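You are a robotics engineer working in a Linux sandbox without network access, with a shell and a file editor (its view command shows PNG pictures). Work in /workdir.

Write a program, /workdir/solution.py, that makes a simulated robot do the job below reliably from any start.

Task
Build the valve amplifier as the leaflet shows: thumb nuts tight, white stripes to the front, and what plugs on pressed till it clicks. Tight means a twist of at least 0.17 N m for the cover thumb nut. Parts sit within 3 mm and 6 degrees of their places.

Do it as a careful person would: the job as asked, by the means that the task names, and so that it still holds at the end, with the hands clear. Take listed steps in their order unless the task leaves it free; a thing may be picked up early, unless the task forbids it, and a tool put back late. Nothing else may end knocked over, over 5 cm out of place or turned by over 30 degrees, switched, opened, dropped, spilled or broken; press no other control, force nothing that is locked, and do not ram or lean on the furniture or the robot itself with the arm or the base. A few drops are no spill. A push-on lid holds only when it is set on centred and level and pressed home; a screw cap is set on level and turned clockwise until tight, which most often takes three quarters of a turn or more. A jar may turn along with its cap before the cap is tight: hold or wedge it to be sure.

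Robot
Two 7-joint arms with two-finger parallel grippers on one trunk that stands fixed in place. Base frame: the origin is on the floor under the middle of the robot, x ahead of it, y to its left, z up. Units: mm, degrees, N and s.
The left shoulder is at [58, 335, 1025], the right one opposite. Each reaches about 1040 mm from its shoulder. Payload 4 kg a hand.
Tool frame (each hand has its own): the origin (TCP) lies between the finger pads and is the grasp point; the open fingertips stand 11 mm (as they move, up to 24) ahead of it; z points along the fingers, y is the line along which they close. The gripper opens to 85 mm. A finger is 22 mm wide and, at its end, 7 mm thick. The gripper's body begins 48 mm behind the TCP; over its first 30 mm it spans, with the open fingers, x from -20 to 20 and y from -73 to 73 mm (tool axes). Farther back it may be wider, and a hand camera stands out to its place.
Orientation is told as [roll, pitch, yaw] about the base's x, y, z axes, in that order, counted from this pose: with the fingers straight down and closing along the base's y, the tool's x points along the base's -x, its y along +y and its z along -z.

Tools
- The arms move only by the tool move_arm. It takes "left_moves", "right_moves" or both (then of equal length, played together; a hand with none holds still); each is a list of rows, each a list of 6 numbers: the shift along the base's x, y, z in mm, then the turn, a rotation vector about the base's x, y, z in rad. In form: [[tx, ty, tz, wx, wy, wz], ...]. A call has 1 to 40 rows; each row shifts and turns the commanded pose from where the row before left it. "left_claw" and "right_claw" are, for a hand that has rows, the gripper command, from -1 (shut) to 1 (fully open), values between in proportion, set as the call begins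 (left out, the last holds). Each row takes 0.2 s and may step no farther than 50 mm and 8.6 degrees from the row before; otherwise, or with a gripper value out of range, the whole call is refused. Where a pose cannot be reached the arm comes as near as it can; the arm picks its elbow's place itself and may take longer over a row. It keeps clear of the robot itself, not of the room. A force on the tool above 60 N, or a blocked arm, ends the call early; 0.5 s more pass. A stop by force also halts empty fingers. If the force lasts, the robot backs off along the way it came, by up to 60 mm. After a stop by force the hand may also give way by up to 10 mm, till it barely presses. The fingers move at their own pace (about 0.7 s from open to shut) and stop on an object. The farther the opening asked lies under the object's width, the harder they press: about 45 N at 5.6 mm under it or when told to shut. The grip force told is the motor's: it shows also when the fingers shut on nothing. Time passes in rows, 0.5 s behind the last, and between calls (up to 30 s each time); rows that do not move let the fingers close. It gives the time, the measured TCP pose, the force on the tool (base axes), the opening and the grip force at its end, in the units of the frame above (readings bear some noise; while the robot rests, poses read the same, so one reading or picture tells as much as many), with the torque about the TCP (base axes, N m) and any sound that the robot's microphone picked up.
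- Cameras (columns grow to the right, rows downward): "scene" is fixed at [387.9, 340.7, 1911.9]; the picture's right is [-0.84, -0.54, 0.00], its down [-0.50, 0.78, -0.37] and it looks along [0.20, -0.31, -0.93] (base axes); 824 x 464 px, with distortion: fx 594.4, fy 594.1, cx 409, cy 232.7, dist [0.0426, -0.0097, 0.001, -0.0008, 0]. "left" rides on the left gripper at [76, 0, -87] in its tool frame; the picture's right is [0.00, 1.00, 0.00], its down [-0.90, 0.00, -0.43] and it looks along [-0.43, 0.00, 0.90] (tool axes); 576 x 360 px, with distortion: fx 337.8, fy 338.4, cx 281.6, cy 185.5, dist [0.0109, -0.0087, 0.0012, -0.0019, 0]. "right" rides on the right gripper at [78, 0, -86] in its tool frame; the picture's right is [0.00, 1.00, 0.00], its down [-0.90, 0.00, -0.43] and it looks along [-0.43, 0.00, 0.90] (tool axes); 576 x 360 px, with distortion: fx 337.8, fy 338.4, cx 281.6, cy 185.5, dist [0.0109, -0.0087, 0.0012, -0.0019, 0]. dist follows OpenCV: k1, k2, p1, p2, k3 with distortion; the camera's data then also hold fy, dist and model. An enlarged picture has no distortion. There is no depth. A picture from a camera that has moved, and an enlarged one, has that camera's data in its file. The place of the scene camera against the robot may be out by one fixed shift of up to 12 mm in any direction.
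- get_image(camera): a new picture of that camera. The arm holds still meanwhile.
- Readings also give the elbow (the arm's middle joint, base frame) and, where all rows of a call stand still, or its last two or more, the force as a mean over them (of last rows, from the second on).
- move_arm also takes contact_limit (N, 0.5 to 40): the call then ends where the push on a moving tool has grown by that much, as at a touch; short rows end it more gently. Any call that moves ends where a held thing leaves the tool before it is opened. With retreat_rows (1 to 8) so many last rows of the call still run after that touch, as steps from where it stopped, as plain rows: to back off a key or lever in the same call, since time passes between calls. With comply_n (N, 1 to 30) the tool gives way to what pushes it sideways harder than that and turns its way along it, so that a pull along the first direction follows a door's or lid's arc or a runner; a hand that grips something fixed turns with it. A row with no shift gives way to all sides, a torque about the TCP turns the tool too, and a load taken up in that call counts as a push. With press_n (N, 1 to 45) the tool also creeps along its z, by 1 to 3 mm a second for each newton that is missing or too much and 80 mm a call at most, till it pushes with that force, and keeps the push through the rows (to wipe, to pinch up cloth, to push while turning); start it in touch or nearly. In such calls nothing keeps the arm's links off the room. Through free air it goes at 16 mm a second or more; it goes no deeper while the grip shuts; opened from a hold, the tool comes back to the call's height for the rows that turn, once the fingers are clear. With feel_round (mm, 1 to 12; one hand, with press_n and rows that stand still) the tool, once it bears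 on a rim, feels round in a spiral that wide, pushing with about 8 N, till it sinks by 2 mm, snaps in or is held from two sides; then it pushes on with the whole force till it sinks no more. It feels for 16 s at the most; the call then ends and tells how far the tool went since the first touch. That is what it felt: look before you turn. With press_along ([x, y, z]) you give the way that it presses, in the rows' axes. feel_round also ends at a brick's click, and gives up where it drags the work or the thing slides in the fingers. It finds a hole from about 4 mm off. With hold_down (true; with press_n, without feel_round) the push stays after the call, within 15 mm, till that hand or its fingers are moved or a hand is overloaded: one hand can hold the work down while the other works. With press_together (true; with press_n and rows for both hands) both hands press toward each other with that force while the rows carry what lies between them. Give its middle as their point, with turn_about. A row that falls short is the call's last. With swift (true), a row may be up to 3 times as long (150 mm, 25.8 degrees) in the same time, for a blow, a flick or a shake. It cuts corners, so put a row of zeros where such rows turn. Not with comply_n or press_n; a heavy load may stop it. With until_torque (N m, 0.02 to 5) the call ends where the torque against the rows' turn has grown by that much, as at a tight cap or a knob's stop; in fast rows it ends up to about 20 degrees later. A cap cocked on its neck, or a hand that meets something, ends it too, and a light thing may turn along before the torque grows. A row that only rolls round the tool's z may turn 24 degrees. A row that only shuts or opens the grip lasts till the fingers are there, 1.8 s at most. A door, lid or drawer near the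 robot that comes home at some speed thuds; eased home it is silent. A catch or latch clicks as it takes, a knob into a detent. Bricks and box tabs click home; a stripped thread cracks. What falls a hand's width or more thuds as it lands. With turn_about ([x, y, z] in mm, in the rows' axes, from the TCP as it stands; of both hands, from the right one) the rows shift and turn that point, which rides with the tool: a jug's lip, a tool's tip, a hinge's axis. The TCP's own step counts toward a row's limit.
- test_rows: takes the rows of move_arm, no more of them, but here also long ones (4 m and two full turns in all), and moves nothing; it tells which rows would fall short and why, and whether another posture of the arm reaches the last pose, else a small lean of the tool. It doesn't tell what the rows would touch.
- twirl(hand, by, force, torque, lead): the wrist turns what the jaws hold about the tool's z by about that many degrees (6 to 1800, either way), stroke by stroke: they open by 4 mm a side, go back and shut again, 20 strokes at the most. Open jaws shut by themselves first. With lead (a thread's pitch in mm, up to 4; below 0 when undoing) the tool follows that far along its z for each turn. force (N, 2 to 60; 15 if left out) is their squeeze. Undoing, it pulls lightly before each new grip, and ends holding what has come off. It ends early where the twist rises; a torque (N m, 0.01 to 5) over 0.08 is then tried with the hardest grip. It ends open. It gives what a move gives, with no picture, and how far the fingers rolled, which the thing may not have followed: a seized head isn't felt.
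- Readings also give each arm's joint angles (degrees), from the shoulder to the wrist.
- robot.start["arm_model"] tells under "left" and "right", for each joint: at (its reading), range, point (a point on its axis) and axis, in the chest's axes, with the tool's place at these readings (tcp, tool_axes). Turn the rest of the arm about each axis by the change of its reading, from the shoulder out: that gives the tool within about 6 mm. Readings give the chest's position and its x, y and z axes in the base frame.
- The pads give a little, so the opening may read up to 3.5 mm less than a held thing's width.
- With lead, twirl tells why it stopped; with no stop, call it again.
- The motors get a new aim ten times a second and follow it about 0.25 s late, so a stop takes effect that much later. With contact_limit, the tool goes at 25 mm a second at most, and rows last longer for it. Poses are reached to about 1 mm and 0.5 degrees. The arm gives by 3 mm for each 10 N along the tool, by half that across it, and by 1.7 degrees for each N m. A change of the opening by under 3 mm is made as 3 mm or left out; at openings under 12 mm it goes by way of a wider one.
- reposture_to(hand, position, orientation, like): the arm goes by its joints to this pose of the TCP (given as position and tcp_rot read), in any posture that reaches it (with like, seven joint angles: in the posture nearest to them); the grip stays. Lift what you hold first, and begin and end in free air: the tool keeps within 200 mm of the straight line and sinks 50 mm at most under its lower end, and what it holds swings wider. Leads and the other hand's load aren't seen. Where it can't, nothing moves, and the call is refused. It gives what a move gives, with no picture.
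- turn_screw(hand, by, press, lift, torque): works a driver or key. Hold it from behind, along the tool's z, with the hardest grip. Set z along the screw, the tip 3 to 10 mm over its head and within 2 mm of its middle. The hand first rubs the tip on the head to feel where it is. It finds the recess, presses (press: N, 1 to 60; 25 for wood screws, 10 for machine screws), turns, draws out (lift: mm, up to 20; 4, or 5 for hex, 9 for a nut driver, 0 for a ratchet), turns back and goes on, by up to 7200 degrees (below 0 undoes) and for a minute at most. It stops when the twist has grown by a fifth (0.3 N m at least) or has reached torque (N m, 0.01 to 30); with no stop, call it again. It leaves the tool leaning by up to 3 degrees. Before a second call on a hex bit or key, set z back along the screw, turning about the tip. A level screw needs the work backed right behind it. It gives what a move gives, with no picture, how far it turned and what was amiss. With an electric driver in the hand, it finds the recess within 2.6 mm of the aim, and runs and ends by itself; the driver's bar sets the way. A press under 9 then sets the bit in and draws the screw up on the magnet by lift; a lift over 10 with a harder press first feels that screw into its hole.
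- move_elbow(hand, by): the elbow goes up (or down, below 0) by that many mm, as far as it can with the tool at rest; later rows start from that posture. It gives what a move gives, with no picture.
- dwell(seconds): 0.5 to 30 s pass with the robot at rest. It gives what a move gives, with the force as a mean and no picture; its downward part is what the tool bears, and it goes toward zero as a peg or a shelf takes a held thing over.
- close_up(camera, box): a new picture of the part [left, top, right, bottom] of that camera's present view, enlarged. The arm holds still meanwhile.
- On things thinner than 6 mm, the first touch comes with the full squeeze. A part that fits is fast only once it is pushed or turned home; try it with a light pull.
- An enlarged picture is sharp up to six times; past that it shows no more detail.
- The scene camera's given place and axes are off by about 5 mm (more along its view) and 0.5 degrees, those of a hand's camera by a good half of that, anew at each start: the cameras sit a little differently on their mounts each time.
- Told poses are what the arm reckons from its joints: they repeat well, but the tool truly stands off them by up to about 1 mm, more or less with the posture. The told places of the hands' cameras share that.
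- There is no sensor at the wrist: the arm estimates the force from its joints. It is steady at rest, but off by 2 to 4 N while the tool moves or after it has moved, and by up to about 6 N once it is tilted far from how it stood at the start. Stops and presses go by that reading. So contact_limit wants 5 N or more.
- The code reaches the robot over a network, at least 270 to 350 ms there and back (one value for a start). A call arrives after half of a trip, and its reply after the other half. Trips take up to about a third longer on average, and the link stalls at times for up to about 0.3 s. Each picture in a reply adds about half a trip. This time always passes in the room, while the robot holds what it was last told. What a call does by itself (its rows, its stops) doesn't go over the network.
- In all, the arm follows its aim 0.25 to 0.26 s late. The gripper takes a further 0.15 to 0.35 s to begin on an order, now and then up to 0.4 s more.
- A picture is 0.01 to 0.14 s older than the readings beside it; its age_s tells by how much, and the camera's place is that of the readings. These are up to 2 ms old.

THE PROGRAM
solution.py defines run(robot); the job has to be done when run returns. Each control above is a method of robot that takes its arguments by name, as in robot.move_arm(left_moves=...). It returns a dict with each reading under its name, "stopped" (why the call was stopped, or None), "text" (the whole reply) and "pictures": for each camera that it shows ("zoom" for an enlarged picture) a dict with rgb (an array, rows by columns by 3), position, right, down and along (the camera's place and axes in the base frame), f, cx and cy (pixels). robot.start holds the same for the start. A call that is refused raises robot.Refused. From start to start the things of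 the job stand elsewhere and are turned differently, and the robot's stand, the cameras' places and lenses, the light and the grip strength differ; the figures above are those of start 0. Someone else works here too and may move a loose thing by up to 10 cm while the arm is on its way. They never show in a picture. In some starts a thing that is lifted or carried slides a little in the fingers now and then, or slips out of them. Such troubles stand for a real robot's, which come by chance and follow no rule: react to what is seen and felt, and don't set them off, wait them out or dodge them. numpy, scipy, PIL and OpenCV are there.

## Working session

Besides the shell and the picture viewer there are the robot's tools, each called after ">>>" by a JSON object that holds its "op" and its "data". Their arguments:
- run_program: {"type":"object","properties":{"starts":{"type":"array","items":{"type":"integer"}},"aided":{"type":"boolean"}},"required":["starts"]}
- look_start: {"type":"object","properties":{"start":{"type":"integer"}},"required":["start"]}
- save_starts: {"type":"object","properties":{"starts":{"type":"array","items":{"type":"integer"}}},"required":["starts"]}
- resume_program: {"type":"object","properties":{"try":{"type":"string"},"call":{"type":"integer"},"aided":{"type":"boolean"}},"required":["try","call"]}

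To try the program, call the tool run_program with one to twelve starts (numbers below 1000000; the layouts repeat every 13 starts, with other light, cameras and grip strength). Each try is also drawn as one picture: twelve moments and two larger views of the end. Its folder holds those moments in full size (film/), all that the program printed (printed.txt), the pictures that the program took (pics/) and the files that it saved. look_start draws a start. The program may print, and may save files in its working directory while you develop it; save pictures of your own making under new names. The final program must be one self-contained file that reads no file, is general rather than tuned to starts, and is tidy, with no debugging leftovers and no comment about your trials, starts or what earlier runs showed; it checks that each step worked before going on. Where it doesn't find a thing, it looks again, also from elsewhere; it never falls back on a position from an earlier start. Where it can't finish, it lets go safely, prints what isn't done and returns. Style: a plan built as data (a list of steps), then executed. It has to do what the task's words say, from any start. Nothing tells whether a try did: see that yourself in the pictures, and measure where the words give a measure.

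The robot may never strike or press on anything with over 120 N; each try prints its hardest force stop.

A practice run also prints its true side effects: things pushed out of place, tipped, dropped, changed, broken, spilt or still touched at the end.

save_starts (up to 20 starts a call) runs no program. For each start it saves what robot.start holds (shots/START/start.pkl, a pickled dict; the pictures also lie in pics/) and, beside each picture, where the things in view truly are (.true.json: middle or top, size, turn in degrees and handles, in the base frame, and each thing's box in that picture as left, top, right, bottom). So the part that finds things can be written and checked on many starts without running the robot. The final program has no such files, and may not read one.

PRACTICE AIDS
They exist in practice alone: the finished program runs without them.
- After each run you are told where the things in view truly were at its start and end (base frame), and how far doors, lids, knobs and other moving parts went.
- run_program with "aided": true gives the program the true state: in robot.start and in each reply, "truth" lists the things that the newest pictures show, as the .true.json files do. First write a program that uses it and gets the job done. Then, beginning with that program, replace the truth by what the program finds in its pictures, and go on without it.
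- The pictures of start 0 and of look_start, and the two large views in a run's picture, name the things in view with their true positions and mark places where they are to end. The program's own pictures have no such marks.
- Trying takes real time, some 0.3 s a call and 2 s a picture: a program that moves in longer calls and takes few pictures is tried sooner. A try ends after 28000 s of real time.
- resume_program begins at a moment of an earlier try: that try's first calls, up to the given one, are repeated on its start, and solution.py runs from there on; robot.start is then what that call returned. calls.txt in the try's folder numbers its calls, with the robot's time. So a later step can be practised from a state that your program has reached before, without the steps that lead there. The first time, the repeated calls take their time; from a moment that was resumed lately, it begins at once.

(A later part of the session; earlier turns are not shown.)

```bash
cd /workdir && sed -n 420,870p solution.py
```

```text
    @property
    def plug(self):
        return self.stand is RING

    @property
    def striped(self):
        return bool(self.shape.marks)

    @property
    def least_gain(self):
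        return 1.5 * self.shape.radius ** 2

    def standing(self, yaw=0.0):
        return turn(Z, yaw) @ shift(0, 0, self.stand.high[2] if self.stand else 0)

    def lying(self, yaw):
        return shift(0, 0, self.radius) @ turn(Z, yaw) @ turn(Y, 90) @ shift(-self.shape.middle[2] * Z)

    def rests(self):
        """Its poses on level ground, with its middle over the origin."""
        if self.shape is COVER:
            return [self.standing(yaw) for yaw in range(0, 90, 15)]
        on_its_head = [shift(self.shape.high[2] * Z) @ turn(Y, 180)] * (self.shape in (FUSE, NUT))
        return [self.standing(), *on_its_head, *(self.lying(yaw) for yaw in range(0, 360, 15) if self.radius)]


def seats(places, height):
    return tuple(shift(x, y, height) for x, y in places)


def plug_kind(name, shape, radius, sockets):
    return Kind(name, shape, len(sockets), radius, seats(sockets, SOCKET_HEIGHT), 12, 6.5, 2.5, period=360, stand=RING)


KINDS = {kind.name: kind for kind in (
    Kind("cover", COVER, 2, 28.1, seats(STUDS, 0), entry=44, gate=3, period=90, clicks=False),
    Kind("thumb nut", NUT, 2, 12.2, seats(STUDS, 49), entry=12, gate=9, home=6, clicks=False),
    Kind("fuse carrier", FUSE, 1, 9, seats([FUSE_HOLDER], 22.5), entry=20, gate=16, home=2.5, stand=FUSE_STAND),
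    plug_kind("capacitor", CAPACITOR, 15.1, FILTER_SOCKETS),
    plug_kind("rectifier", RECTIFIER, 17.5, RECTIFIER_SOCKETS),
    plug_kind("power valve", POWER_VALVE, 15, POWER_SOCKETS),
    plug_kind("driver valve", DRIVER, 15, DRIVER_SOCKETS),
    Kind("knob", KNOB, 3, 13, seats(SHAFTS, 3), entry=13.5, gate=9, home=1.7, period=360),
    Kind("ring", RING, 9), Kind("fuse stand", FUSE_STAND, 1))}


def fingertip(width):
    """How far the fingertips stand ahead of the TCP at this opening."""
    return np.sqrt(57.15 ** 2 - (width / 2 - 5.7) ** 2) - 32.6


def pad_edges(width):
    """The light edges of the finger pads, as the hand's camera sees them, against the dark of the fingers."""
    half, tip = width / 2, fingertip(width)
    return Shape(boxes=[((10, -200, -200), (10.7, 200, 200), "rubber", "rubber")],
                 marks=[((10.7, y, tip - 38), (10.75, y + 5.1, tip - 4.1), "pad") for y in (half + 1.7, -half - 6.8)])


@functools.lru_cache(maxsize=None)
def gripper(width):
    """The hand and its wrist in the tool frame, at an opening in whole mm."""
    half, tip, shut = width / 2, fingertip(width), 1 - width / 85
    knuckle = np.array([half + 7, tip - 45])
    corner = np.array([half + 25, tip - 51])
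    links = [((12.7, -77.6), knuckle, 19.5, 5), (knuckle, corner, 13.5, 2),
             (corner, (62 - 4 * shut, 26 * shut - 90), 13.5, 4), ((62 - 4 * shut, 26 * shut - 90), (40, -85), 8, 2)]
    side = [((-11, half, tip - 38), (11, half + 7, tip)), ((-7.5, half + 7, tip - 45), (7.5, half + 13, tip - 6))]
    for start, end, depth, count in links:
        side += [((-depth, y - 6, z - 6), (depth, y + 6, z + 6)) for y, z in np.linspace(start, end, count + 1)]
    boxes = side + [((low[0], -high[1], low[2]), (high[0], -low[1], high[2])) for low, high in side]
    boxes += [((-15, -20, -62), (15, 20, -49)), ((-15, -33, -74), (15, 33, -62)), ((-20, -43, -100), (20, 43, -74)),
              ((-53, -17, -121), (-28, 17, -83)), ((67, -13, -116), (99, 13, -83)), ((38, -6, -126), (70, 6, -103)),
              ((30, -49, -170), (79, 49, -136))]
    barrel = (0, -370, "finger", 62, -370, "finger", 62, -255, "finger", 38, -255, "finger", 38, -98, "finger", 0, -98)
    return Shape([((0, 0), barrel)], [(low, high, "finger", "finger") for low, high in boxes])


@functools.lru_cache(maxsize=None)
def gripper_points(width):
    """Points on the hand, closest together at its fingertips."""
    zones = ((5, -20, 50), (11, -125, -20), (24, -400, -125))
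    hulls = [(gripper(width).hull(spacing), low, high) for spacing, low, high in zones]
    return np.vstack([points[(low < points[:, 2]) & (points[:, 2] <= high)] for points, low, high in hulls])


# ---------------------------------------------------------------------------
# Pictures, and fitting a shape to its edges in them
# ---------------------------------------------------------------------------

class View:
    """A picture without distortion, and the pose of its camera (x right, y down, z ahead)."""

    def __init__(self, picture):
        self.hands, self.tool, self.width = [], None, None  # the hand that took it: as a body, and as its readings
        u, _, vt = np.linalg.svd(np.c_[picture["right"], picture["down"], picture["along"]])
        self.pose = self.told = pose(u @ vt, picture["position"])
        self.f, self.centre = picture["f"], np.array([picture["cx"], picture["cy"]])
        self.rgb = cv2.GaussianBlur(np.asarray(picture["rgb"], np.float32), (0, 0), 0.7)
        self.size, self.softer = np.array(self.rgb.shape[1::-1]), {}

    @property
    def eye(self):
        return self.pose[:3, 3]

    def project(self, points):
        p = (np.asarray(points, float) - self.eye) @ self.pose[:3, :3]
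        return p[..., :2] / np.maximum(p[..., 2:], 1e-3) * self.f + self.centre

    def rays(self, pixels):
        p = (np.asarray(pixels, float) - self.centre) / self.f
        return unit(np.concatenate([p, np.ones_like(p[..., :1])], -1) @ self.pose[:3, :3].T)

    def grain(self, points):
        """The size of a pixel in mm at these points."""
        return (np.asarray(points, float) - self.eye) @ self.pose[:3, 2] / self.f

    def shows(self, pixels, margin=2):
        return np.all((pixels >= margin) & (pixels <= self.size - 1 - margin), axis=-1)

    def holds(self, body):
        """Whether some of the body may be in the picture."""
        grain = self.grain(body.middle)
        return grain > 0 and self.shows(self.project(body.middle), -body.shape.radius / grain)

    def blurred(self, pixels):
        if pixels not in self.softer:
            self.softer[pixels] = cv2.GaussianBlur(self.rgb, (0, 0), pixels)
        return self.softer[pixels]

    def sample(self, pixels, image=None):
        image = self.rgb if image is None else image
        flat = np.asarray(pixels, np.float32).reshape(-1, 2)
        padded = np.resize(flat, (-(-len(flat) // 1024), 1024, 2))
        values = cv2.remap(image, padded, None, cv2.INTER_LINEAR, borderMode=cv2.BORDER_REPLICATE)
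        return values.reshape(-1, *image.shape[2:])[:len(flat)].reshape(*pixels.shape[:-1], *image.shape[2:])


class Outline:
    """The edges of a body that a view should show, with the change of colour expected across each."""

    def __init__(self, view, body, others, spacing):
        self.view = view
        local, tangents = body.shape.edges(apply(inverse(body.pose), view.eye), spacing)
        points = apply(body.pose, local)
        keep = view.shows(view.project(points), 4) & (view.grain(points) > 0)
        self.local, self.tangents = local[keep], tangents[keep]
        points, pixels, normals = self.at(body.pose)
        grain, reach = view.grain(points), np.linalg.norm(points - view.eye, axis=1)
        beside = normals * np.maximum(0.3 / grain, 1.0)[:, None]
        (d0, m0, o0), (d1, m1, o1) = (trace([body, *others, *view.hands], view.eye, view.rays(pixels + side * beside))
                                      for side in (-1, 1))
        slack = 2.5 + 3 * grain
        own = ((o0 == 0) & (np.abs(d0 - reach) < slack + 2)) | ((o1 == 0) & (np.abs(d1 - reach) < slack + 2))
        hidden = ((o0 != 0) & (d0 < reach - 2)) | ((o1 != 0) & (d1 < reach - 2)) | (np.minimum(d0, d1) < reach - slack - 3)
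        step = PALETTE[m1] - PALETTE[m0]
        vague = SHINY[m0] | SHINY[m1] | (m0 < 0) | (m1 < 0)
        clear = (m0 != m1) & (vague | (np.linalg.norm(step, axis=1) > 30))
        sides = np.c_[m0, m1]
        apart = (o0 != o1) | (np.maximum(d0, d1) > reach + slack + 6)
        unsure = np.isin(sides, [MATERIAL["glass"], MATERIAL["pins"]]).any(1) & (apart | SHINY[sides].all(1))
        unsure |= (sides == MATERIAL["wall"]).any(1)  # fainter than the shadow at its foot
        keep = own & ~hidden & clear & ~unsure
        self.local, self.tangents = self.local[keep], self.tangents[keep]
        self.step, self.vague = unit(step[keep]), (vague | (np.abs(step.mean(1)) < 20))[keep]
        self.strength = np.where(vague, 26, np.clip(0.25 * np.linalg.norm(step, axis=1), 13, 26))[keep]

    def at(self, T):
        """The edge points with the body at this pose, their pixels and their normals in the picture."""
        points = apply(T, self.local)
        pixels = self.view.project(points)
        along = unit(self.view.project(points + 0.1 * self.tangents @ T[:3, :3].T) - pixels)
        return points, pixels, np.c_[-along[:, 1], along[:, 0]]

    def responses(self, T, reach):
        """How much the picture looks like each edge, at offsets (mm) across it."""
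        points, pixels, normals = self.at(T)
        grain = self.view.grain(points)
        pitch = max(np.median(grain) * 0.7, reach / 25)
        count = int(np.ceil(reach / pitch)) + 3
        offsets = np.arange(-count, count + 1) * pitch
        spots = pixels[:, None] + normals[:, None] * (offsets / grain[:, None])[..., None]
        along = np.c_[normals[:, 1], -normals[:, 0]][:, None]
        colours = sum(self.view.sample(spots + k * along) for k in (-1.5, 0, 1.5)) / 3
        change = (colours[:, 4:] - colours[:, :-4] + colours[:, 3:-1] - colours[:, 1:-3]) / 1.5
        signed = np.maximum(np.einsum("ijk,ik->ij", change, self.step), 0)
        response = np.where(self.vague[:, None], 0.7 * np.linalg.norm(change, axis=2), signed)
        return offsets[2:-2], response * self.view.shows(spots[:, 2:-2])

    def measure(self, T, reach):
        """For each edge point: the offset (mm) of the likeliest edge nearby, and its weight."""
        offsets, response = self.responses(T, reach)
        inner = response[:, 1:-1]
        peak = (inner >= response[:, :-2]) & (inner > response[:, 2:])
        merit = peak * inner / (inner + 60) * np.exp(-0.5 * (offsets[1:-1] / reach) ** 2)
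        rows, best = np.arange(len(response)), merit.argmax(1) + 1
        before, here, after = (response[rows, best + k] for k in (-1, 0, 1))
        fraction = np.clip(0.5 * (after - before) / np.maximum(2 * here - before - after, 1e-6), -0.5, 0.5)
        weight = np.clip(1.3 * here / self.strength - 0.3, 0, 1) * (merit.max(1) > 0)
        return offsets[best] + fraction * (offsets[1] - offsets[0]), weight

    def jacobian(self, T, about):
        """How each edge point moves across its edge (mm) with a shift, and a turn about a point."""
        points, pixels, normals = self.at(T)
        slant = -np.sum(normals * (pixels - self.view.centre), axis=1) / self.view.f
        across = np.c_[normals, slant] @ self.view.pose[:3, :3].T
        return np.c_[across, np.cross(points - about, across)]


@dataclass
class Fit:
    pose: np.ndarray
    support: float = 0.0  # the share of the expected edges that were seen
    count: int = 0  # how many edge points were seen
    information: np.ndarray = None  # inverse covariance of the pose, about the shape's middle


def belief(shifts, turns, axes=np.eye(3)):
    """The inverse covariance of a pose with these deviations (mm, degrees) along and about the axes."""
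    frame = np.kron(np.eye(2), axes)
    return frame @ np.diag(1 / np.r_[np.broadcast_to(shifts, 3), np.radians(np.broadcast_to(turns, 3))] ** 2) @ frame.T


def fit_edges(views, body, prior, others=(), reaches=(3, 2, 1, 0.6), spacing=2.0):
    """Moves a body till its edges lie on those of the pictures. The others may hide it or lie behind it."""
    T, start, about = body.pose, body.pose, body.middle
    views = [view for view in views if view.holds(body)]
    prior = prior + body.shape.round * belief(np.inf, (np.inf, np.inf, 0.01), T[:3, :3])  # no edge tells that turn
    fit = Fit(T)
    for reach in reaches:
        outlines = [Outline(view, Body(body.shape, T), others, spacing) for view in views]
        outlines = [outline for outline in outlines if len(outline.local) > 3]
        if not outlines:
            return Fit(T)
        for _ in range(2):
            rows, offsets, weights, noise = [], [], [], []
            for outline in outlines:
                grain = np.median(outline.view.grain(apply(T, outline.local)))
                offset, weight = outline.measure(T, max(reach, 1.5 * grain))
                rows.append(outline.jacobian(T, about))
                offsets.append(offset)
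                weights.append(weight)
                noise.append(np.full(len(offset), max(0.15, 0.5 * grain)))
            J, offsets, weights, noise = np.vstack(rows), *map(np.concatenate, (offsets, weights, noise))
            so_far, step = motion(start, T, about), np.zeros(6)
            for scale in (reach, reach / 2, reach / 3, reach / 4):
                misfit = (offsets - J @ step) / np.maximum(scale, noise)
                w = weights / (1 + misfit ** 2) ** 2 / (3 * np.maximum(noise, scale / 2)) ** 2
                information = J.T @ (J * w[:, None])
                step = np.linalg.solve(information + prior, J.T @ (w * offsets) - prior @ so_far)
            T = twist(step, about) @ T
        seen = weights * (np.abs(offsets - J @ step) < 3 * noise)
        fit = Fit(T, seen.sum() / len(seen), int(seen.sum()), information)
    return fit


def slide_to_edges(views, body, motions, others=(), blur=1.0):
    """The pose, out of those that these small motions give, whose edges show best. blur is in mm."""
    poses = np.asarray(motions) @ body.pose
    scores = np.zeros(len(poses))
    for view in (view for view in views if view.holds(body)):
        outline = Outline(view, body, others, max(2.0, body.shape.radius / 30))
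        if len(outline.local) > 3:
            points, _, normals = outline.at(body.pose)
            soft = max(1, blur / np.median(view.grain(points)))
            image = view.blurred(round(2 * soft) / 2)
            pixels = view.project(carried(poses, outline.local))
            change = view.sample(pixels + soft * normals, image) - view.sample(pixels - soft * normals, image)
            response = np.where(outline.vague, 0.7 * np.linalg.norm(change, axis=2), np.sum(change * outline.step, 2))
            scores += np.sum(np.tanh(response / 40) * view.shows(pixels), 1)
    return poses[scores.argmax()] if scores.any() else body.pose


def lattice(reach, pitch, axes=np.eye(3)):
    """Shifts on a grid, up to the reach along each of the axes."""
    steps = [np.arange(-(r // pitch), r // pitch + 1) * pitch for r in np.broadcast_to(reach, 3)]
    return np.array([shift(axes @ offset) for offset in itertools.product(*steps)])


# ---------------------------------------------------------------------------
# The arms' kinematics
# ---------------------------------------------------------------------------

FINGERS_DOWN = np.diag([-1.0, 1.0, -1.0])


def tool_pose(position, yaw=0.0, tilt=0.0):
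    """Fingers down, then tilted so that the wrist comes over to the camera's side, then turned."""
    return shift(position) @ turn(Z, yaw) @ turn(Y, -tilt) @ pose(FINGERS_DOWN)


def swing(a, b):
    """The rotation vector of the shortest turn from one direction to another."""
    axis = np.cross(a, b)
    return unit(axis) * np.arctan2(np.linalg.norm(axis), a @ b)


def blend(A, B, long_way=False, step=45.0, step_angle=8.2):
    """Evenly spaced poses from A (left out) to B: the z axis swings over while the tool rolls about it."""
    over = swing(A[:3, 2], B[:3, 2])
    roll = np.radians(heading((cv2.Rodrigues(over)[0] @ A[:3, :3]).T @ B[:3, 0]))
    roll -= np.copysign(2 * np.pi, roll) * long_way
    degrees = np.degrees(np.hypot(np.linalg.norm(over), roll))
    count = max(1, int(np.ceil(max(distance(A, B) / step, degrees / step_angle))))
    return [pose(cv2.Rodrigues(s * over)[0] @ A[:3, :3] @ cv2.Rodrigues(s * roll * Z)[0],
                 A[:3, 3] + s * (B[:3, 3] - A[:3, 3])) for s in np.arange(1, count + 1) / count]


def euler_zyz(R):
    """Both sets of z-y-z angles (degrees) of these rotations, along a new first axis."""
    a = np.stack([np.arctan2(R[..., 1, 2], R[..., 0, 2]), np.arccos(np.clip(R[..., 2, 2], -1, 1)),
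                  np.arctan2(R[..., 2, 1], -R[..., 2, 0])], -1)
    return np.degrees(np.stack([a, a * [1, -1, 1] + [np.pi, 0, np.pi]]))


class Kinematics:
    """A seven-joint arm: ball shoulder, elbow, ball wrist."""

    def __init__(self, model, chest):
        self.points, self.axes = apply(chest, model["point"]), np.array(model["axis"]) @ chest[:3, :3].T
        self.tool = chest @ pose(np.transpose(model["tool_axes"]), model["tcp"])
        for i in reversed(range(7)):  # undo the joints, which leaves the arm stretched upward
            back = turn(self.axes[i], -model["at"][i], self.points[i])
            self.points[i + 1:] = apply(back, self.points[i + 1:])
            self.axes[i + 1:] = self.axes[i + 1:] @ back[:3, :3].T
            self.tool = back @ self.tool
        self.signs = np.sign(self.axes.sum(1))
        self.limits = np.array(model["range"], float)
        self.shoulder = self.points[1]
        self.upper, self.fore, self.hand = np.diff([*self.points[[1, 3, 5], 2], self.tool[2, 3]])

    def forward(self, q):
        """The tool's pose, the Jacobian (mm and rad per rad) and the elbow at these joint angles."""
        T, points, axes = np.eye(4), np.zeros((7, 3)), np.zeros((7, 3))
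        for i in range(7):
            points[i], axes[i] = apply(T, self.points[i]), T[:3, :3] @ self.axes[i]
            T = T @ turn(self.axes[i], q[i], self.points[i])
        T = T @ self.tool
        return T, np.vstack([np.cross(axes, T[:3, 3] - points).T, axes.T]), points[3]

    def ease(self, q, elbow):
        """How far (degrees) a posture is from joint stops, a straight elbow or wrist, and the table."""
        stops = np.minimum(q - self.limits[:, 0], self.limits[:, 1] - q).min(-1)
        return np.minimum.reduce([stops, q[..., 3] - 12, np.abs(q[..., 5]) - 4, (elbow[..., 2] - 1020) / 5])

    def follow(self, q, path):
        """The joint angles at the end of a path that is followed with the least motion, and the least ease."""
        q, least = np.array(q, float), np.inf
        weights = np.r_[1, 1, 1, 300, 300, 300]
        for goal in path:
            for _ in range(6):
                T, J, elbow = self.forward(q)
                error = weights * np.r_[goal[:3, 3] - T[:3, 3], rotvec(goal[:3, :3] @ T[:3, :3].T)]
                if np.linalg.norm(error) < 1.5:
                    break
                J = J * weights[:, None]
                q += np.degrees(J.T @ np.linalg.solve(J @ J.T + 100 * np.eye(6), error))
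            else:
                return q, -90.0
            least = min(least, self.ease(q, elbow))
        return q, least

    def postures(self, goals):
        """For each goal: joint angles for a range of elbow places and both wrist flips, and their ease."""
        goals = np.asarray(goals)
        to_wrist = goals[:, :3, 3] - self.hand * goals[:, :3, 2] - self.shoulder
        span = np.linalg.norm(to_wrist, axis=1)[:, None, None]
        line = unit(to_wrist)[:, None]
        side = unit(np.cross(Z, line))
        swivel = np.radians(np.arange(-84, 85, 12))[:, None]
        out = np.cross(line, side) * np.cos(swivel) + side * np.sin(swivel)
        cosine = np.clip((span ** 2 + self.upper ** 2 - self.fore ** 2) / (2 * span * self.upper), -1, 1)
        upper = line * cosine + out * np.sqrt(1 - cosine ** 2)
        fore = unit(to_wrist[:, None] - self.upper * upper)
        hinge = np.cross(out, line)
        frame = [np.stack([np.cross(hinge, link), hinge, link], -1) for link in (upper, fore)]
        bend = np.degrees(np.arccos(np.clip(np.sum(upper * fore, -1), -1, 1)))[..., None]
        wrist = euler_zyz(frame[1].swapaxes(-1, -2) @ (goals[:, :3, :3] @ self.tool[:3, :3].T)[:, None])
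        trunk = np.concatenate([euler_zyz(frame[0])[0], bend], -1)
        q = wrap(np.concatenate([np.stack([trunk, trunk]), wrist], -1) * self.signs)
        return q, self.ease(q, np.stack([self.shoulder + self.upper * upper] * 2))


# ---------------------------------------------------------------------------
# Free room: a height map of what stands on the table, and paths over it
# ---------------------------------------------------------------------------

CELL = 2.0
MAP_CORNER = np.array([300.0, -760.0])
MAP_SIZE = np.array([400, 760])
MAP_PLACES = MAP_CORNER + CELL * np.stack(np.indices(MAP_SIZE), -1)


def cells(points):
    index = np.clip(np.rint((points[..., :2] - MAP_CORNER) / CELL), 0, MAP_SIZE - 1).astype(np.intp)
    return index[..., 0], index[..., 1]


def disc(radius):
    reach = int(radius / CELL)
    return (np.hypot(*(np.indices((2 * reach + 1,) * 2) - reach)) <= radius / CELL).astype(np.uint8)


class Terrain:
    def __init__(self, ground, bodies=(), clearance=8):
        self.ground, self.clearance, self.maps = ground, clearance, {}
        self.things = np.zeros(MAP_SIZE, np.float32)
        for body in bodies:
            points = apply(body.pose, body.shape.skin(1.3)[0])
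            np.maximum.at(self.things, cells(points), points[:, 2].astype(np.float32))

    def grown(self, margin):
        if margin not in self.maps:
            self.maps[margin] = np.maximum(cv2.dilate(self.things, disc(margin)) + 0.6 * margin, self.ground + 1)
        return self.maps[margin]

    def depth(self, points, margin):
        """How far each point reaches into the ground, or into the margin around things."""
        return np.maximum(self.grown(margin)[cells(points)] - points[..., 2], 0)

    def headroom(self, poses, load):
        """How far each pose has to rise to take the load well over everything."""
        return self.depth(carried(poses, load) - self.clearance * Z, 12).max(1)

    def arch(self, A, B, load, long_way=False):
        """Rows from A to B in an arch that takes the load over everything."""
        line = np.array([A, *blend(A, B, long_way, step=8, step_angle=2.5)])
        floor = line[:, 2, 3] + self.headroom(line, load)
        floor[1:-1] = np.maximum(floor[1:-1], ndimage.maximum_filter1d(floor * (floor > line[:, 2, 3]), 5)[1:-1])
        line[:, 2, 3] = upper_hull(floor)
        corners = [[A, line[0]], line, [line[-1], B]]
        return [T for leg in corners if len(leg) > 2 or distance(*leg) > 1 or leg is line for T in thin_out(leg)]


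def upper_hull(heights):
    """The lowest curve over these heights that has no dip."""
    index = np.arange(len(heights))
    corners = [0]
    while corners[-1] < index[-1]:
        last = corners[-1]
        corners.append(last + 1 + int(np.argmax((heights[last + 1:] - heights[last]) / (index[last + 1:] - last))))
    return np.interp(index, corners, heights[corners])


def thin_out(line):
    """As few rows as follow this dense line of poses."""
    dense = [line[0]] + [T for A, B in zip(line, line[1:]) for T in blend(A, B, step=8, step_angle=1.4)]
    rows, last = [], dense[0]
    for here, after in zip(dense[1:], dense[2:]):
        if distance(last, after) > 47 or angle_between(last, after) > 8.4:
            rows.append(last := here)
```

```bash
cd /workdir && sed -n 870,1300p solution.py
```

```text
            rows.append(last := here)
    return rows + [dense[-1]]


# ---------------------------------------------------------------------------
# Finding things by their colours
# ---------------------------------------------------------------------------

STEEP_ENOUGH = 0.4  # the sine of the flattest line of sight that tells where a thing lies


def tones(rgb):
    """Brightness and two hues, on a scale on which they vary evenly."""
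    r, g, b = np.log(np.maximum(rgb, 0) + 25).T
    return (r + g + b) / 3, r - g, g - b


def likelihoods(rgb, names=MATERIAL):
    """For each material, the log-likelihood that each of these pixels shows it."""
    seen, odds = tones(rgb), np.full((len(names), len(rgb)), -2.5, np.float32)
    for row, name in zip(odds, names):
        for rank, look in enumerate(np.float32(LOOKS[name])):
            misfit = sum(((value - usual) / spread) ** 2 for value, usual, spread in zip(seen, tones(look[:3]), look[3:]))
            np.maximum(row, -np.log(look[3:]).sum() - 3.5 * np.log1p(misfit / 4) - min(rank, 1), out=row)
    return odds


def colour_balance(views):
    """The factors that give the mat its usual colour in the pictures of one camera."""
    rgb = np.vstack([view.rgb[::5, ::5].reshape(-1, 3) for view in views])
    usual = PALETTE[MATERIAL["mat"]]

    def mat_pixels(balance):
        odds = likelihoods(rgb * balance, ("mat", "table", "plate"))
        return (odds[0] > np.maximum(odds[1:].max(0), 5)) & (rgb @ balance > 330), odds.max(0).sum()

    trials = np.float32([np.exp(light + np.array([red, 0, blue])) for light in (-0.3, -0.15, 0, 0.15, 0.3)
                         for red in (-0.1, -0.05, 0, 0.05, 0.1) for blue in (-0.16, -0.08, 0, 0.08, 0.16)])
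    balance = max(trials, key=lambda trial: mat_pixels(trial)[1])
    for _ in range(3):
        mat = mat_pixels(balance)[0]
        balance = usual / np.median(rgb[mat], axis=0) if mat.mean() > 0.02 else balance
    return balance


class Evidence:
    """What the pixels of a view look like, against what is so far believed to be in each."""

    def __init__(self, view):
        self.view, self.eye = view, view.eye.astype(np.float32)
        self.size = (view.size + 1) // 2
        self.odds = likelihoods(view.rgb[::2, ::2].reshape(-1, 3))
        self.rays = view.rays(2 * np.indices(self.size[::-1])[::-1].reshape(2, -1).T)
        self.masked = np.isfinite(trace(view.hands, view.eye, self.rays)[0]).reshape(self.size[::-1])
        self.begin()

    def begin(self, scene=None):
        """Believes in bare ground and in what the scene holds. The hands, foreign things and flat rays tell nothing."""
        odds = self.odds[[MATERIAL["mat"], MATERIAL["table"]]]
        self.believed, self.depth = odds.max(0), np.full(len(self.rays), 5000, np.float32)
        blind = ndimage.binary_dilation(self.masked, iterations=3).ravel() | (self.rays[:, 2] > -STEEP_ENOUGH)
        if scene:
            drop = (scene.table.pose[2, 3] - self.eye[2]) / np.minimum(self.rays[:, 2:], -1e-3)
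            spots = cells(self.eye + drop * self.rays)
            blind |= scene.foreign[spots]
            self.believed = np.select([scene.off_mat[spots] < -12, scene.off_mat[spots] > 15], odds, self.believed)
            for body in [scene.chassis, *scene.things]:
                self.explain(body)
        self.depth[blind] = 0

    def locate(self, points):
        """The flat index of the pixel of each point, and whether the view holds it."""
        p = (points - self.eye) @ self.view.pose[:3, :3].astype(np.float32)
        scale = np.float32(self.view.f / 2) / np.maximum(p[..., 2], 1)
        u, v = ((p[..., k] * scale + np.float32(self.view.centre[k] / 2 + 1.5)).astype(np.int32) - 1 for k in (0, 1))
        inside = (u >= 0) & (u < self.size[0]) & (v >= 0) & (v < self.size[1])
        return (v * self.size[0] + u) * inside, inside

    def explain(self, body):
        """Takes the body as found."""
        depth, material, _ = trace([body], self.view.eye, self.rays)
        nearer = np.flatnonzero(depth < self.depth)
        self.depth[nearer], self.believed[nearer] = depth[nearer], self.odds[material[nearer], nearer]

    def gain(self, shape, poses, spacing):
        """For each pose: how much better a shape there explains the view (log-likelihood by mm2)."""
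        gains = np.zeros(len(poses), np.float32)
        near = np.flatnonzero(self.view.shows(self.view.project(poses[:, :3, 3]), -40))
        points, normals, materials, areas = shape.skin(spacing)
        for chunk in np.array_split(near, 1 + len(near) * len(points) // 300000):
            places = carried(poses[chunk], points)
            index, inside = self.locate(places)
            to_eye = np.einsum("kij,ki->kj", poses[chunk, :3, :3], self.eye - poses[chunk, :3, 3])
            span = np.sqrt(np.einsum("knj,knj->kn", places - self.eye, places - self.eye))
            facing = (to_eye @ normals.T - np.sum(points * normals, 1)) / span
            weight = np.maximum(facing, 0) * areas * (inside & (span < self.depth[index] + 2))
            weight *= (points[:, 2] >= 0) | (poses[chunk, 2, 2, None] < 0.8)  # pins stand in a holder
            odds = self.odds[materials, index] - self.believed[index]
            gains[chunk] = np.sum(weight * odds.clip(-DOUBT[materials], 5), 1)
        return gains


def total_gain(evidence, shape, poses, spacing):
    return sum(one.gain(shape, np.asarray(poses), spacing) for one in evidence)


def climb(evidence, body, spacing, steps):
    """Moves a body uphill in its gain, by steps of (shift, lift, yaw, tilt). Gives its pose."""
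    T = body.pose
    for step in steps:
        sizes = np.r_[step[0], step[0], step[1], np.radians([step[3], step[3], step[2]])]
        moves = [move for move in np.vstack([np.diag(sizes), -np.diag(sizes)]) if move.any()]
        for _ in range(5):
            poses = [T] + [twist(move, apply(T, body.shape.middle)) @ T for move in moves]
            gains = total_gain(evidence, body.shape, poses, spacing)
            if gains[1:].max() <= gains[0]:
                break
            T = poses[gains.argmax()]
    return T


def seen_as(evidence, materials, height):
    """For each view and each cell of the map at this height: its likeness to these materials, and whether it shows."""
    places = np.dstack([MAP_PLACES, np.broadcast_to(height, MAP_SIZE)]).astype(np.float32)
    odds, shown = [], []
    for one in evidence:
        index, inside = one.locate(places)
        odds.append(np.stack([one.odds[MATERIAL[name], index] for name in materials]))
        shown.append(inside & (one.depth[index] > 0))
    return np.stack(odds, 1), np.stack(shown)


def opened(mask, radius):
    return cv2.morphologyEx(mask.astype(np.uint8), cv2.MORPH_OPEN, disc(radius)) > 0


def fit_chassis(views, T):
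    return fit_edges(views, Body(CHASSIS, T), belief(6, (0.02, 0.02, 3)), reaches=(5, 3, 2, 1.5), spacing=5).pose


def fit_alone(view, chassis):
    """The fit of the chassis in one view, whose camera may be out of true."""
    level = fit_edges([view], chassis, belief((8, 8, 0.1), (0.01, 0.01, 0.5)), reaches=(10, 7, 4), spacing=8)
    return fit_edges([view], Body(CHASSIS, level.pose), belief(6, 1), reaches=(2.5, 1.5, 1), spacing=4)


def find_chassis(evidence, table):
    """The chassis as these views show it, or None."""
    height = table + MAT_THICKNESS + PLATE_HEIGHT
    (plate, mat), shown = seen_as(evidence, ("plate", "mat"), height)
    votes = np.sum(shown * np.where(plate > np.maximum(mat, 2), 1, -1), 0) > 0
    crowd = cv2.GaussianBlur(votes.astype(np.float32), (0, 0), 70 / CELL)
    middle = np.r_[MAP_PLACES.reshape(-1, 2)[crowd.argmax()], height]
    poses = np.array([offset @ shift(middle) @ turn(Z, yaw) for offset in lattice((45, 45, 0), 15)
                      for yaw in range(0, 180, 6)])
    start = poses[total_gain(evidence, CHASSIS, poses, 22).argmax()]
    views, options = [one.view for one in evidence], []
    for T in (start, start @ turn(Z, 180)):
        T = climb(evidence, Body(CHASSIS, T), 9, [(8, 0, 3, 0), (4, 4, 1.5, 0), (2, 2, 0.7, 0)])
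        chassis = Body(CHASSIS, fit_chassis(views, T))
        fits = [fit_alone(view, chassis) for view in views]
        options.append((sum(fit.count * (fit.support - 0.5) for fit in fits), chassis))
    merit, chassis = max(options, key=lambda option: option[0])
    return chassis if merit > 50 else None


def camera_turns(groups, chassis):
    """For each group of views, the turn of its camera about the fingers with which all agree on the chassis."""
    size = 6 + 3 * len(groups)
    normal, right = np.eye(size) / np.radians(0.3) ** 2, np.zeros(size)
    normal[:6, :6] = belief(20, (0.03, 0.03, 5))
    for number, views in enumerate(groups):
        for view in views:
            fit = fit_alone(view, chassis)
            if fit.support > 0.5 and fit.count > 60:
                R, J = view.pose[:3, :3], np.eye(6, size)
                lever = chassis.middle - view.hands[0].pose[:3, 3]
                J[:, 6 + 3 * number:9 + 3 * number] = -np.vstack([np.cross(R.T, lever).T, R])
                weight = np.linalg.inv(np.linalg.inv(fit.information + belief(20, 5)) + np.linalg.inv(belief(0.7, 0.1)))
                normal += J.T @ weight @ J
                right += J.T @ weight @ motion(chassis.pose, fit.pose, chassis.middle)
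    return np.linalg.solve(normal, right)[6:].reshape(-1, 3)


def best_span(coordinates, scores):
    """The stretch of a coordinate over which the scores add up to most, and that sum."""
    order = np.argsort(coordinates)
    sums = np.cumsum(scores[order])
    end = np.argmax(sums - np.minimum.accumulate(sums))
    begin = np.argmin(sums[:end + 1])
    return coordinates[order[[begin, end]]], sums[end] - sums[begin]


def find_mat(evidence, table):
    """The mat as a body, and the map of where bare table or mat shows."""
    (mat, wood), shown = seen_as(evidence, ("mat", "table"), table + MAT_THICKNESS)
    votes = np.sum(shown * (np.maximum(mat, wood) > 2) * np.clip(mat - wood, -2, 1), 0)[::2, ::2]
    places, votes, options = MAP_PLACES[::2, ::2][votes != 0], votes[votes != 0], []
    for yaw in range(-10, 11):
        along = places @ turn(Z, yaw)[:2, :2]
        spans = np.array([[-np.inf, np.inf], np.median(along[votes > 0, 1]) + np.array([-250, 250])])
        for k in (0, 1, 0):
            within = (spans[1 - k, 0] <= along[:, 1 - k]) & (along[:, 1 - k] <= spans[1 - k, 1])
            spans[k], total = best_span(along[within, k], votes[within])
        options.append((total, yaw, spans))
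    _, yaw, spans = max(options, key=lambda option: option[0])
    spans[0, 0] = max(spans[0, 0], spans[0, 1] - MAT_DEPTH)  # the floor may look like more of the mat
    slab = Shape(boxes=[((*spans[:, 0] - [0, 2], 0), (*spans[:, 1] + [2, 0], MAT_THICKNESS), "bore", "mat")])
    return Body(slab, shift(0, 0, table) @ turn(Z, yaw)), opened(np.any(shown & (wood > np.maximum(mat, 2)), 0), 4)


@dataclass(eq=False)
class Thing(Body):
    """A loose or mounted thing. Its shape has no stripe, so that only a reading of the stripe turns it about its axis."""
    kind: Kind = None
    mounted: bool = False
    stripe_seen: bool = False
    detours: int = 0  # how often it has been set down short of its seat
    pulls: int = 0  # how many pulls it has withstood

    @property
    def upright(self):
        return lean(self.pose) < 35

    @property
    def lying(self):
        return 35 <= lean(self.pose) < 145

    @property
    def read(self):
        return self.stripe_seen or not self.kind.striped

    @property
    def overturned(self):
        """Its pose if its ends were the other way round."""
        return self.pose @ turn(X, 180, self.shape.middle)

    def lies_like(self, other):
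        return np.linalg.norm(self.middle - other.middle) < 4 and self.pose[:3, 2] @ other.pose[:3, 2] > 0.99


class Scene:
    """What is known of the table and of all that stands on it."""

    def __init__(self, evidence, chassis):
        self.chassis, self.things = chassis, []
        table = chassis.pose[2, 3] - PLATE_HEIGHT - MAT_THICKNESS
        self.mat, wood = find_mat(evidence, table)
        self.table = Body(Shape(boxes=[((0, -1000, -20), (1500, 1000, 0), "table", "table")]), shift(0, 0, table))
        spots = apply(inverse(self.mat.pose), np.dstack([MAP_PLACES, np.zeros(MAP_SIZE)]))
        self.off_mat = np.maximum(self.mat.shape.low - spots, spots - self.mat.shape.high)[..., :2].max(-1)
        self.ground = (table + MAT_THICKNESS * (self.off_mat < 1)).astype(np.float32)
        patches, _ = ndimage.label(opened(~wood & (self.off_mat > 0), 36))
        self.foreign = (patches > 0) & (np.bincount(patches.ravel())[patches] > (150 / CELL) ** 2)  # clutter or floor
        behind = (spots[..., 0] > self.mat.shape.high[0] + 8) & ~wood
        self.foreign = ndimage.binary_dilation(self.foreign, iterations=40, mask=self.foreign | behind)
        clutter = self.foreign & (MAP_PLACES[..., 0] > self.mat.middle[0])
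        self.leeway = np.where(self.off_mat > 0, CELL * ndimage.distance_transform_edt(~clutter), np.inf)
        self.barrier = self.ground + np.clip(2 * CELL * ndimage.distance_transform_edt(clutter) - 8, 0, 250).astype(np.float32)
        beside = (self.off_mat < 190) & (MAP_PLACES[..., 0] > self.mat.middle[0] + self.mat.shape.low[0] - self.mat.shape.middle[0])
        self.vacant = (self.off_mat < 25) | (beside & wood & (self.leeway > 30))  # where things may be set down
        self.range = self.off_mat + 1000 * ndimage.binary_erosion(self.foreign, disc(12))  # how far out things lie

    def bodies(self, *but):
        return [self.chassis, self.mat, self.table, *(thing for thing in self.things if thing not in but)]

    def terrain(self, *but, extra=(), clearance=8):
        things = [thing for thing in self.things if thing not in but]
        return Terrain(self.barrier, [self.chassis, *extra, *things], clearance)

    def move_chassis(self, T):
        """Takes the chassis to be at this pose, with all that is on it."""
        moved = T @ inverse(self.chassis.pose)
        for body in [self.chassis, *(thing for thing in self.things if thing.mounted)]:
            body.pose = moved @ body.pose

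    def built(self):
        """The chassis as one body with the parts that have clicked onto it, and all other bodies."""
        riders = {thing: seat for kind in KINDS.values() if kind.clicks for seat in kind.seats if (thing := self.seated(seat))}
        shape = stacked(CHASSIS, *((thing.shape, tuple(seat[:3, 3])) for thing, seat in riders.items()))
        return Body(shape, self.chassis.pose), self.bodies(*riders)[1:]

    def seated(self, seat):
        """The thing that is mounted on a seat of the chassis, or None."""
        return next((thing for thing in self.things if thing.mounted and distance(thing.pose, self.chassis.pose @ seat) < 15), None)

    def floor(self, points):
        """The height of the table, the mat or the chassis' plate under these points."""
        on_plate = np.all(np.abs(apply(inverse(self.chassis.pose), points)[..., :2]) < CHASSIS.high[:2], -1)
        return np.where(on_plate, self.chassis.pose[2, 3], self.ground[cells(points)])

    def settled(self, thing):
        """The thing's pose if it rests on level ground, else the pose that it has; and how far to trust it."""
        axis = thing.pose[:3, 2]
        rest = Z * np.sign(axis[2]) if abs(axis[2]) > 0.7 else unit(axis * [1, 1, 0])
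        T = twist(np.r_[0, 0, 0, swing(axis, rest)], thing.middle) @ thing.pose
        points = apply(T, thing.kind.shape.hull(4))
        stand = thing.upright and thing.kind.stand
        foot = T[2, 3] - stand.high[2] if stand else points[:, 2].min()
        contact = points[points[:, 2] < points[:, 2].min() + 3.5]
        heights = self.floor(np.vstack([contact + 4 * way for way in (X, Y, -X, -Y)]))
        rough = heights.max() > self.ground.max() + 1 or np.ptp(heights) > 1 or (foot - heights[0] > 7 and not stand)
        if rough or (thing.kind.shape is COVER and rest[2] == 0):
            return thing.pose, belief(4, (7, 7, 12))
        tilt = 0.4 if rest[2] else 2.5
        return shift(0, 0, heights[0] - foot) @ T, belief((4, 4, 0.5), (tilt, tilt, 12))

    def in_stand(self, thing):
        foot = thing.pose[:3, 3]
        return thing.kind.stand and thing.upright and foot[2] < self.ground[cells(foot)] + thing.kind.stand.high[2] + 15

    def stands_under(self, thing):
        return [other for other in self.things if other.shape is thing.kind.stand
                and np.linalg.norm((other.pose - thing.pose)[:2, 3]) < 18]

    def ensemble(self, thing):
        """The shape to seek a thing by, which takes in the stand that it is in, and the other bodies."""
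        if not self.in_stand(thing):
            return thing.shape, self.bodies(thing)
        stand = thing.kind.stand
        return stacked(thing.shape, (stand, (0, 0, -stand.high[2]))), self.bodies(thing, *self.stands_under(thing))

    def propped(self, thing):
        """The poses of a thing that lies with one end or the other up on something."""
        level = unit(thing.pose[:3, 2] * [1, 1, 0])
        flat = twist(np.r_[0, 0, 0, swing(thing.pose[:3, 2], level)], thing.middle) @ thing.pose
        poses = [turn(Z, yaw, thing.middle) @ turn(np.cross(Z, level), slope, thing.middle) @ flat
                 for slope in (-40, -20, 20, 40) for yaw in (-24, 0, 24)]
        feet = [min(apply(T, thing.kind.shape.hull(4)), key=lambda point: point[2]) for T in poses]
        return [raised(T, self.floor(foot) - foot[2]) for T, foot in zip(poses, feet)]

    def fit(self, thing, views, reach=4.5, extra=(), thorough=False):
        """The fit of a thing that lies within this reach of where it is thought to be: at rest, unless that fits ill."""
        shape, others = self.ensemble(thing)

        def refit(T, prior=belief(4, (7, 7, 12))):
            T = slide_to_edges(views, Body(shape, T), lattice((reach, reach, 0), 1.5), [*others, *extra])
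            return fit_edges(views, Body(shape, T), prior, [*others, *extra], (2.5, 1.5, 0.8))

        T, prior = self.settled(thing)
        fit, starts = refit(T, prior), [thing.pose] * int(angle_between(T, thing.pose) > 10)
        if fit.support < 0.7 and thing.lying:
            starts += self.propped(thing) if thorough else []
            aslant = max(map(refit, starts), key=lambda other: other.support * other.count, default=fit)
            if aslant.support > max(fit.support + 0.15, 0.65) and aslant.count > fit.count:
                return aslant
        return fit

    def seeds(self, evidence):
        """Spots at which the views see something that they don't explain."""
        places = np.dstack([MAP_PLACES, self.ground])[::2, ::2]
        places[..., 2] = self.floor(places) + 8
        votes = np.zeros(places.shape[:2], np.float32)
        for one in evidence:
            index, inside = one.locate(places.astype(np.float32))
            strange = (one.odds.max(0) - one.believed > 1.5)[index]
            votes += inside * (np.linalg.norm(places - one.eye, axis=2) < one.depth[index]) * (2.0 * strange - 0.99)
        busy = cv2.GaussianBlur((votes > 0).astype(np.float32), (0, 0), 2.2) > 0.22
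        return (places - 8 * Z)[busy & (self.range[::2, ::2] < 220) & (np.indices(busy.shape).sum(0) % 2 == 0)]

    def guesses(self, evidence, kind, spots):
        """Distinct poses at which a thing of this kind may be."""
        shape, rests = kind.shape.plain, np.array(kind.rests(), np.float32)
        poses = np.tile(rests, (len(spots), 1, 1, 1))
        poses[..., :3, 3] += spots[:, None]
        gains = total_gain(evidence, shape, poses.reshape(-1, 4, 4), shape.radius / 2.2).reshape(poses.shape[:2])
        leading = (gains >= np.sort(gains)[:, -min(3, len(rests)), None]) & (gains > 0.3 * kind.least_gain)
        poses = poses[leading | ((np.abs(rests[:, 2, 2]) > 0.9) & (gains > -kind.least_gain))]
        gains = total_gain(evidence, shape, poses, min(shape.radius / 4.5, 8))
        poses, distinct = poses[np.argsort(-gains)[:np.sum(gains > 0.7 * kind.least_gain)]], []
        middles = carried(poses, shape.middle[None])[:, 0]
        while len(poses):
            distinct.append(poses[0].astype(float))
            apart = np.linalg.norm(middles - middles[0], axis=1) > 0.35 * shape.radius + 4
            other = apart | (poses[:, :3, 2] @ poses[0, :3, 2] < 0.8)
            poses, middles = poses[other], middles[other]
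        return distinct + [self.chassis.pose @ seat for seat in kind.seats]

    def clashes(self, thing):
        """Whether a thing would lie well inside another."""
        points = apply(thing.pose, thing.kind.shape.skin(5)[0])
        others = [other for other in self.things if not (other.shape is thing.kind.stand and thing.upright)]
        if not any(distance(thing.pose, self.chassis.pose @ seat) < 15 for seat in thing.kind.seats):
            others.append(self.chassis)
        return any(np.mean(other.gap(points) < -3) > 0.1 for other in others
                   if np.linalg.norm(other.middle - thing.middle) < other.shape.radius + thing.shape.radius)

    def lacking(self, kind):
        return kind.count - sum(thing.kind is kind for thing in self.things)

    def unseen_stands(self, thing):
        """The stand in which a thing must be, if that is not yet known."""
        foot = np.r_[thing.pose[:2, 3], self.ground[cells(thing.pose[:3, 3])]]
        unseen = self.in_stand(thing) and not self.stands_under(thing)
        return [Thing(kind.shape, shift(foot), kind) for kind in KINDS.values() if unseen and kind.shape is thing.kind.stand]

    def search(self, evidence, thorough=False):
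        """Adds the things that are lacking. Colours propose each, and its edges must bear it out."""
        for one in evidence:
            one.begin(self)
        views, spots = [one.view for one in evidence], self.seeds(evidence)
        sought, queue, tick, merits = list(filter(self.lacking, KINDS.values())), [], itertools.count(), {}

        def offer(thing, stage, trust):
            gain = total_gain(evidence, thing.shape, [thing.pose], thing.shape.radius / 7)[0]
            if gain * max(trust, 1) > thing.kind.least_gain:
                heapq.heappush(queue, (-gain * trust, next(tick), thing, stage, trust, len(self.things)))

        for kind in sought:
            for T in self.guesses(evidence, kind, spots):
                offer(Thing(kind.shape.plain, T, kind), "guessed", 1.3)
        while queue:
            score, _, thing, stage, trust, known_then = heapq.heappop(queue)
            if self.lacking(thing.kind) < -1:
                continue
            if known_then < len(self.things):
                offer(thing, stage, trust)
            elif stage == "guessed":
                free = 0 if thing.upright and thing.kind.plug or not thing.kind.radius else 1
                thing.pose = climb(evidence, thing, thing.shape.radius / 6, [(3, 0, 8, 0), (1.5, 2 * free, 4, 6 * free)])
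                offer(thing, "placed", 1.0)
            elif self.clashes(thing):
                continue
            elif stage in ("placed", "rival"):
                fit = self.fit(thing, views, thorough=thorough)
                thing.pose = fit.pose
                at_rim = thing.kind.shape is FUSE and apply(inverse(self.mat.pose), thing.middle)[0] < self.mat.shape.low[0] + 6
                doubtful = at_rim or self.leeway[cells(thing.middle)] < 40  # the table's rim gleams orange
                if fit.support > (0.7 if doubtful else 0.5) and fit.count > 8:
                    offer(thing, "borne out", fit.support ** 2)
                    if stage == "placed" and thing.kind.plug:
```

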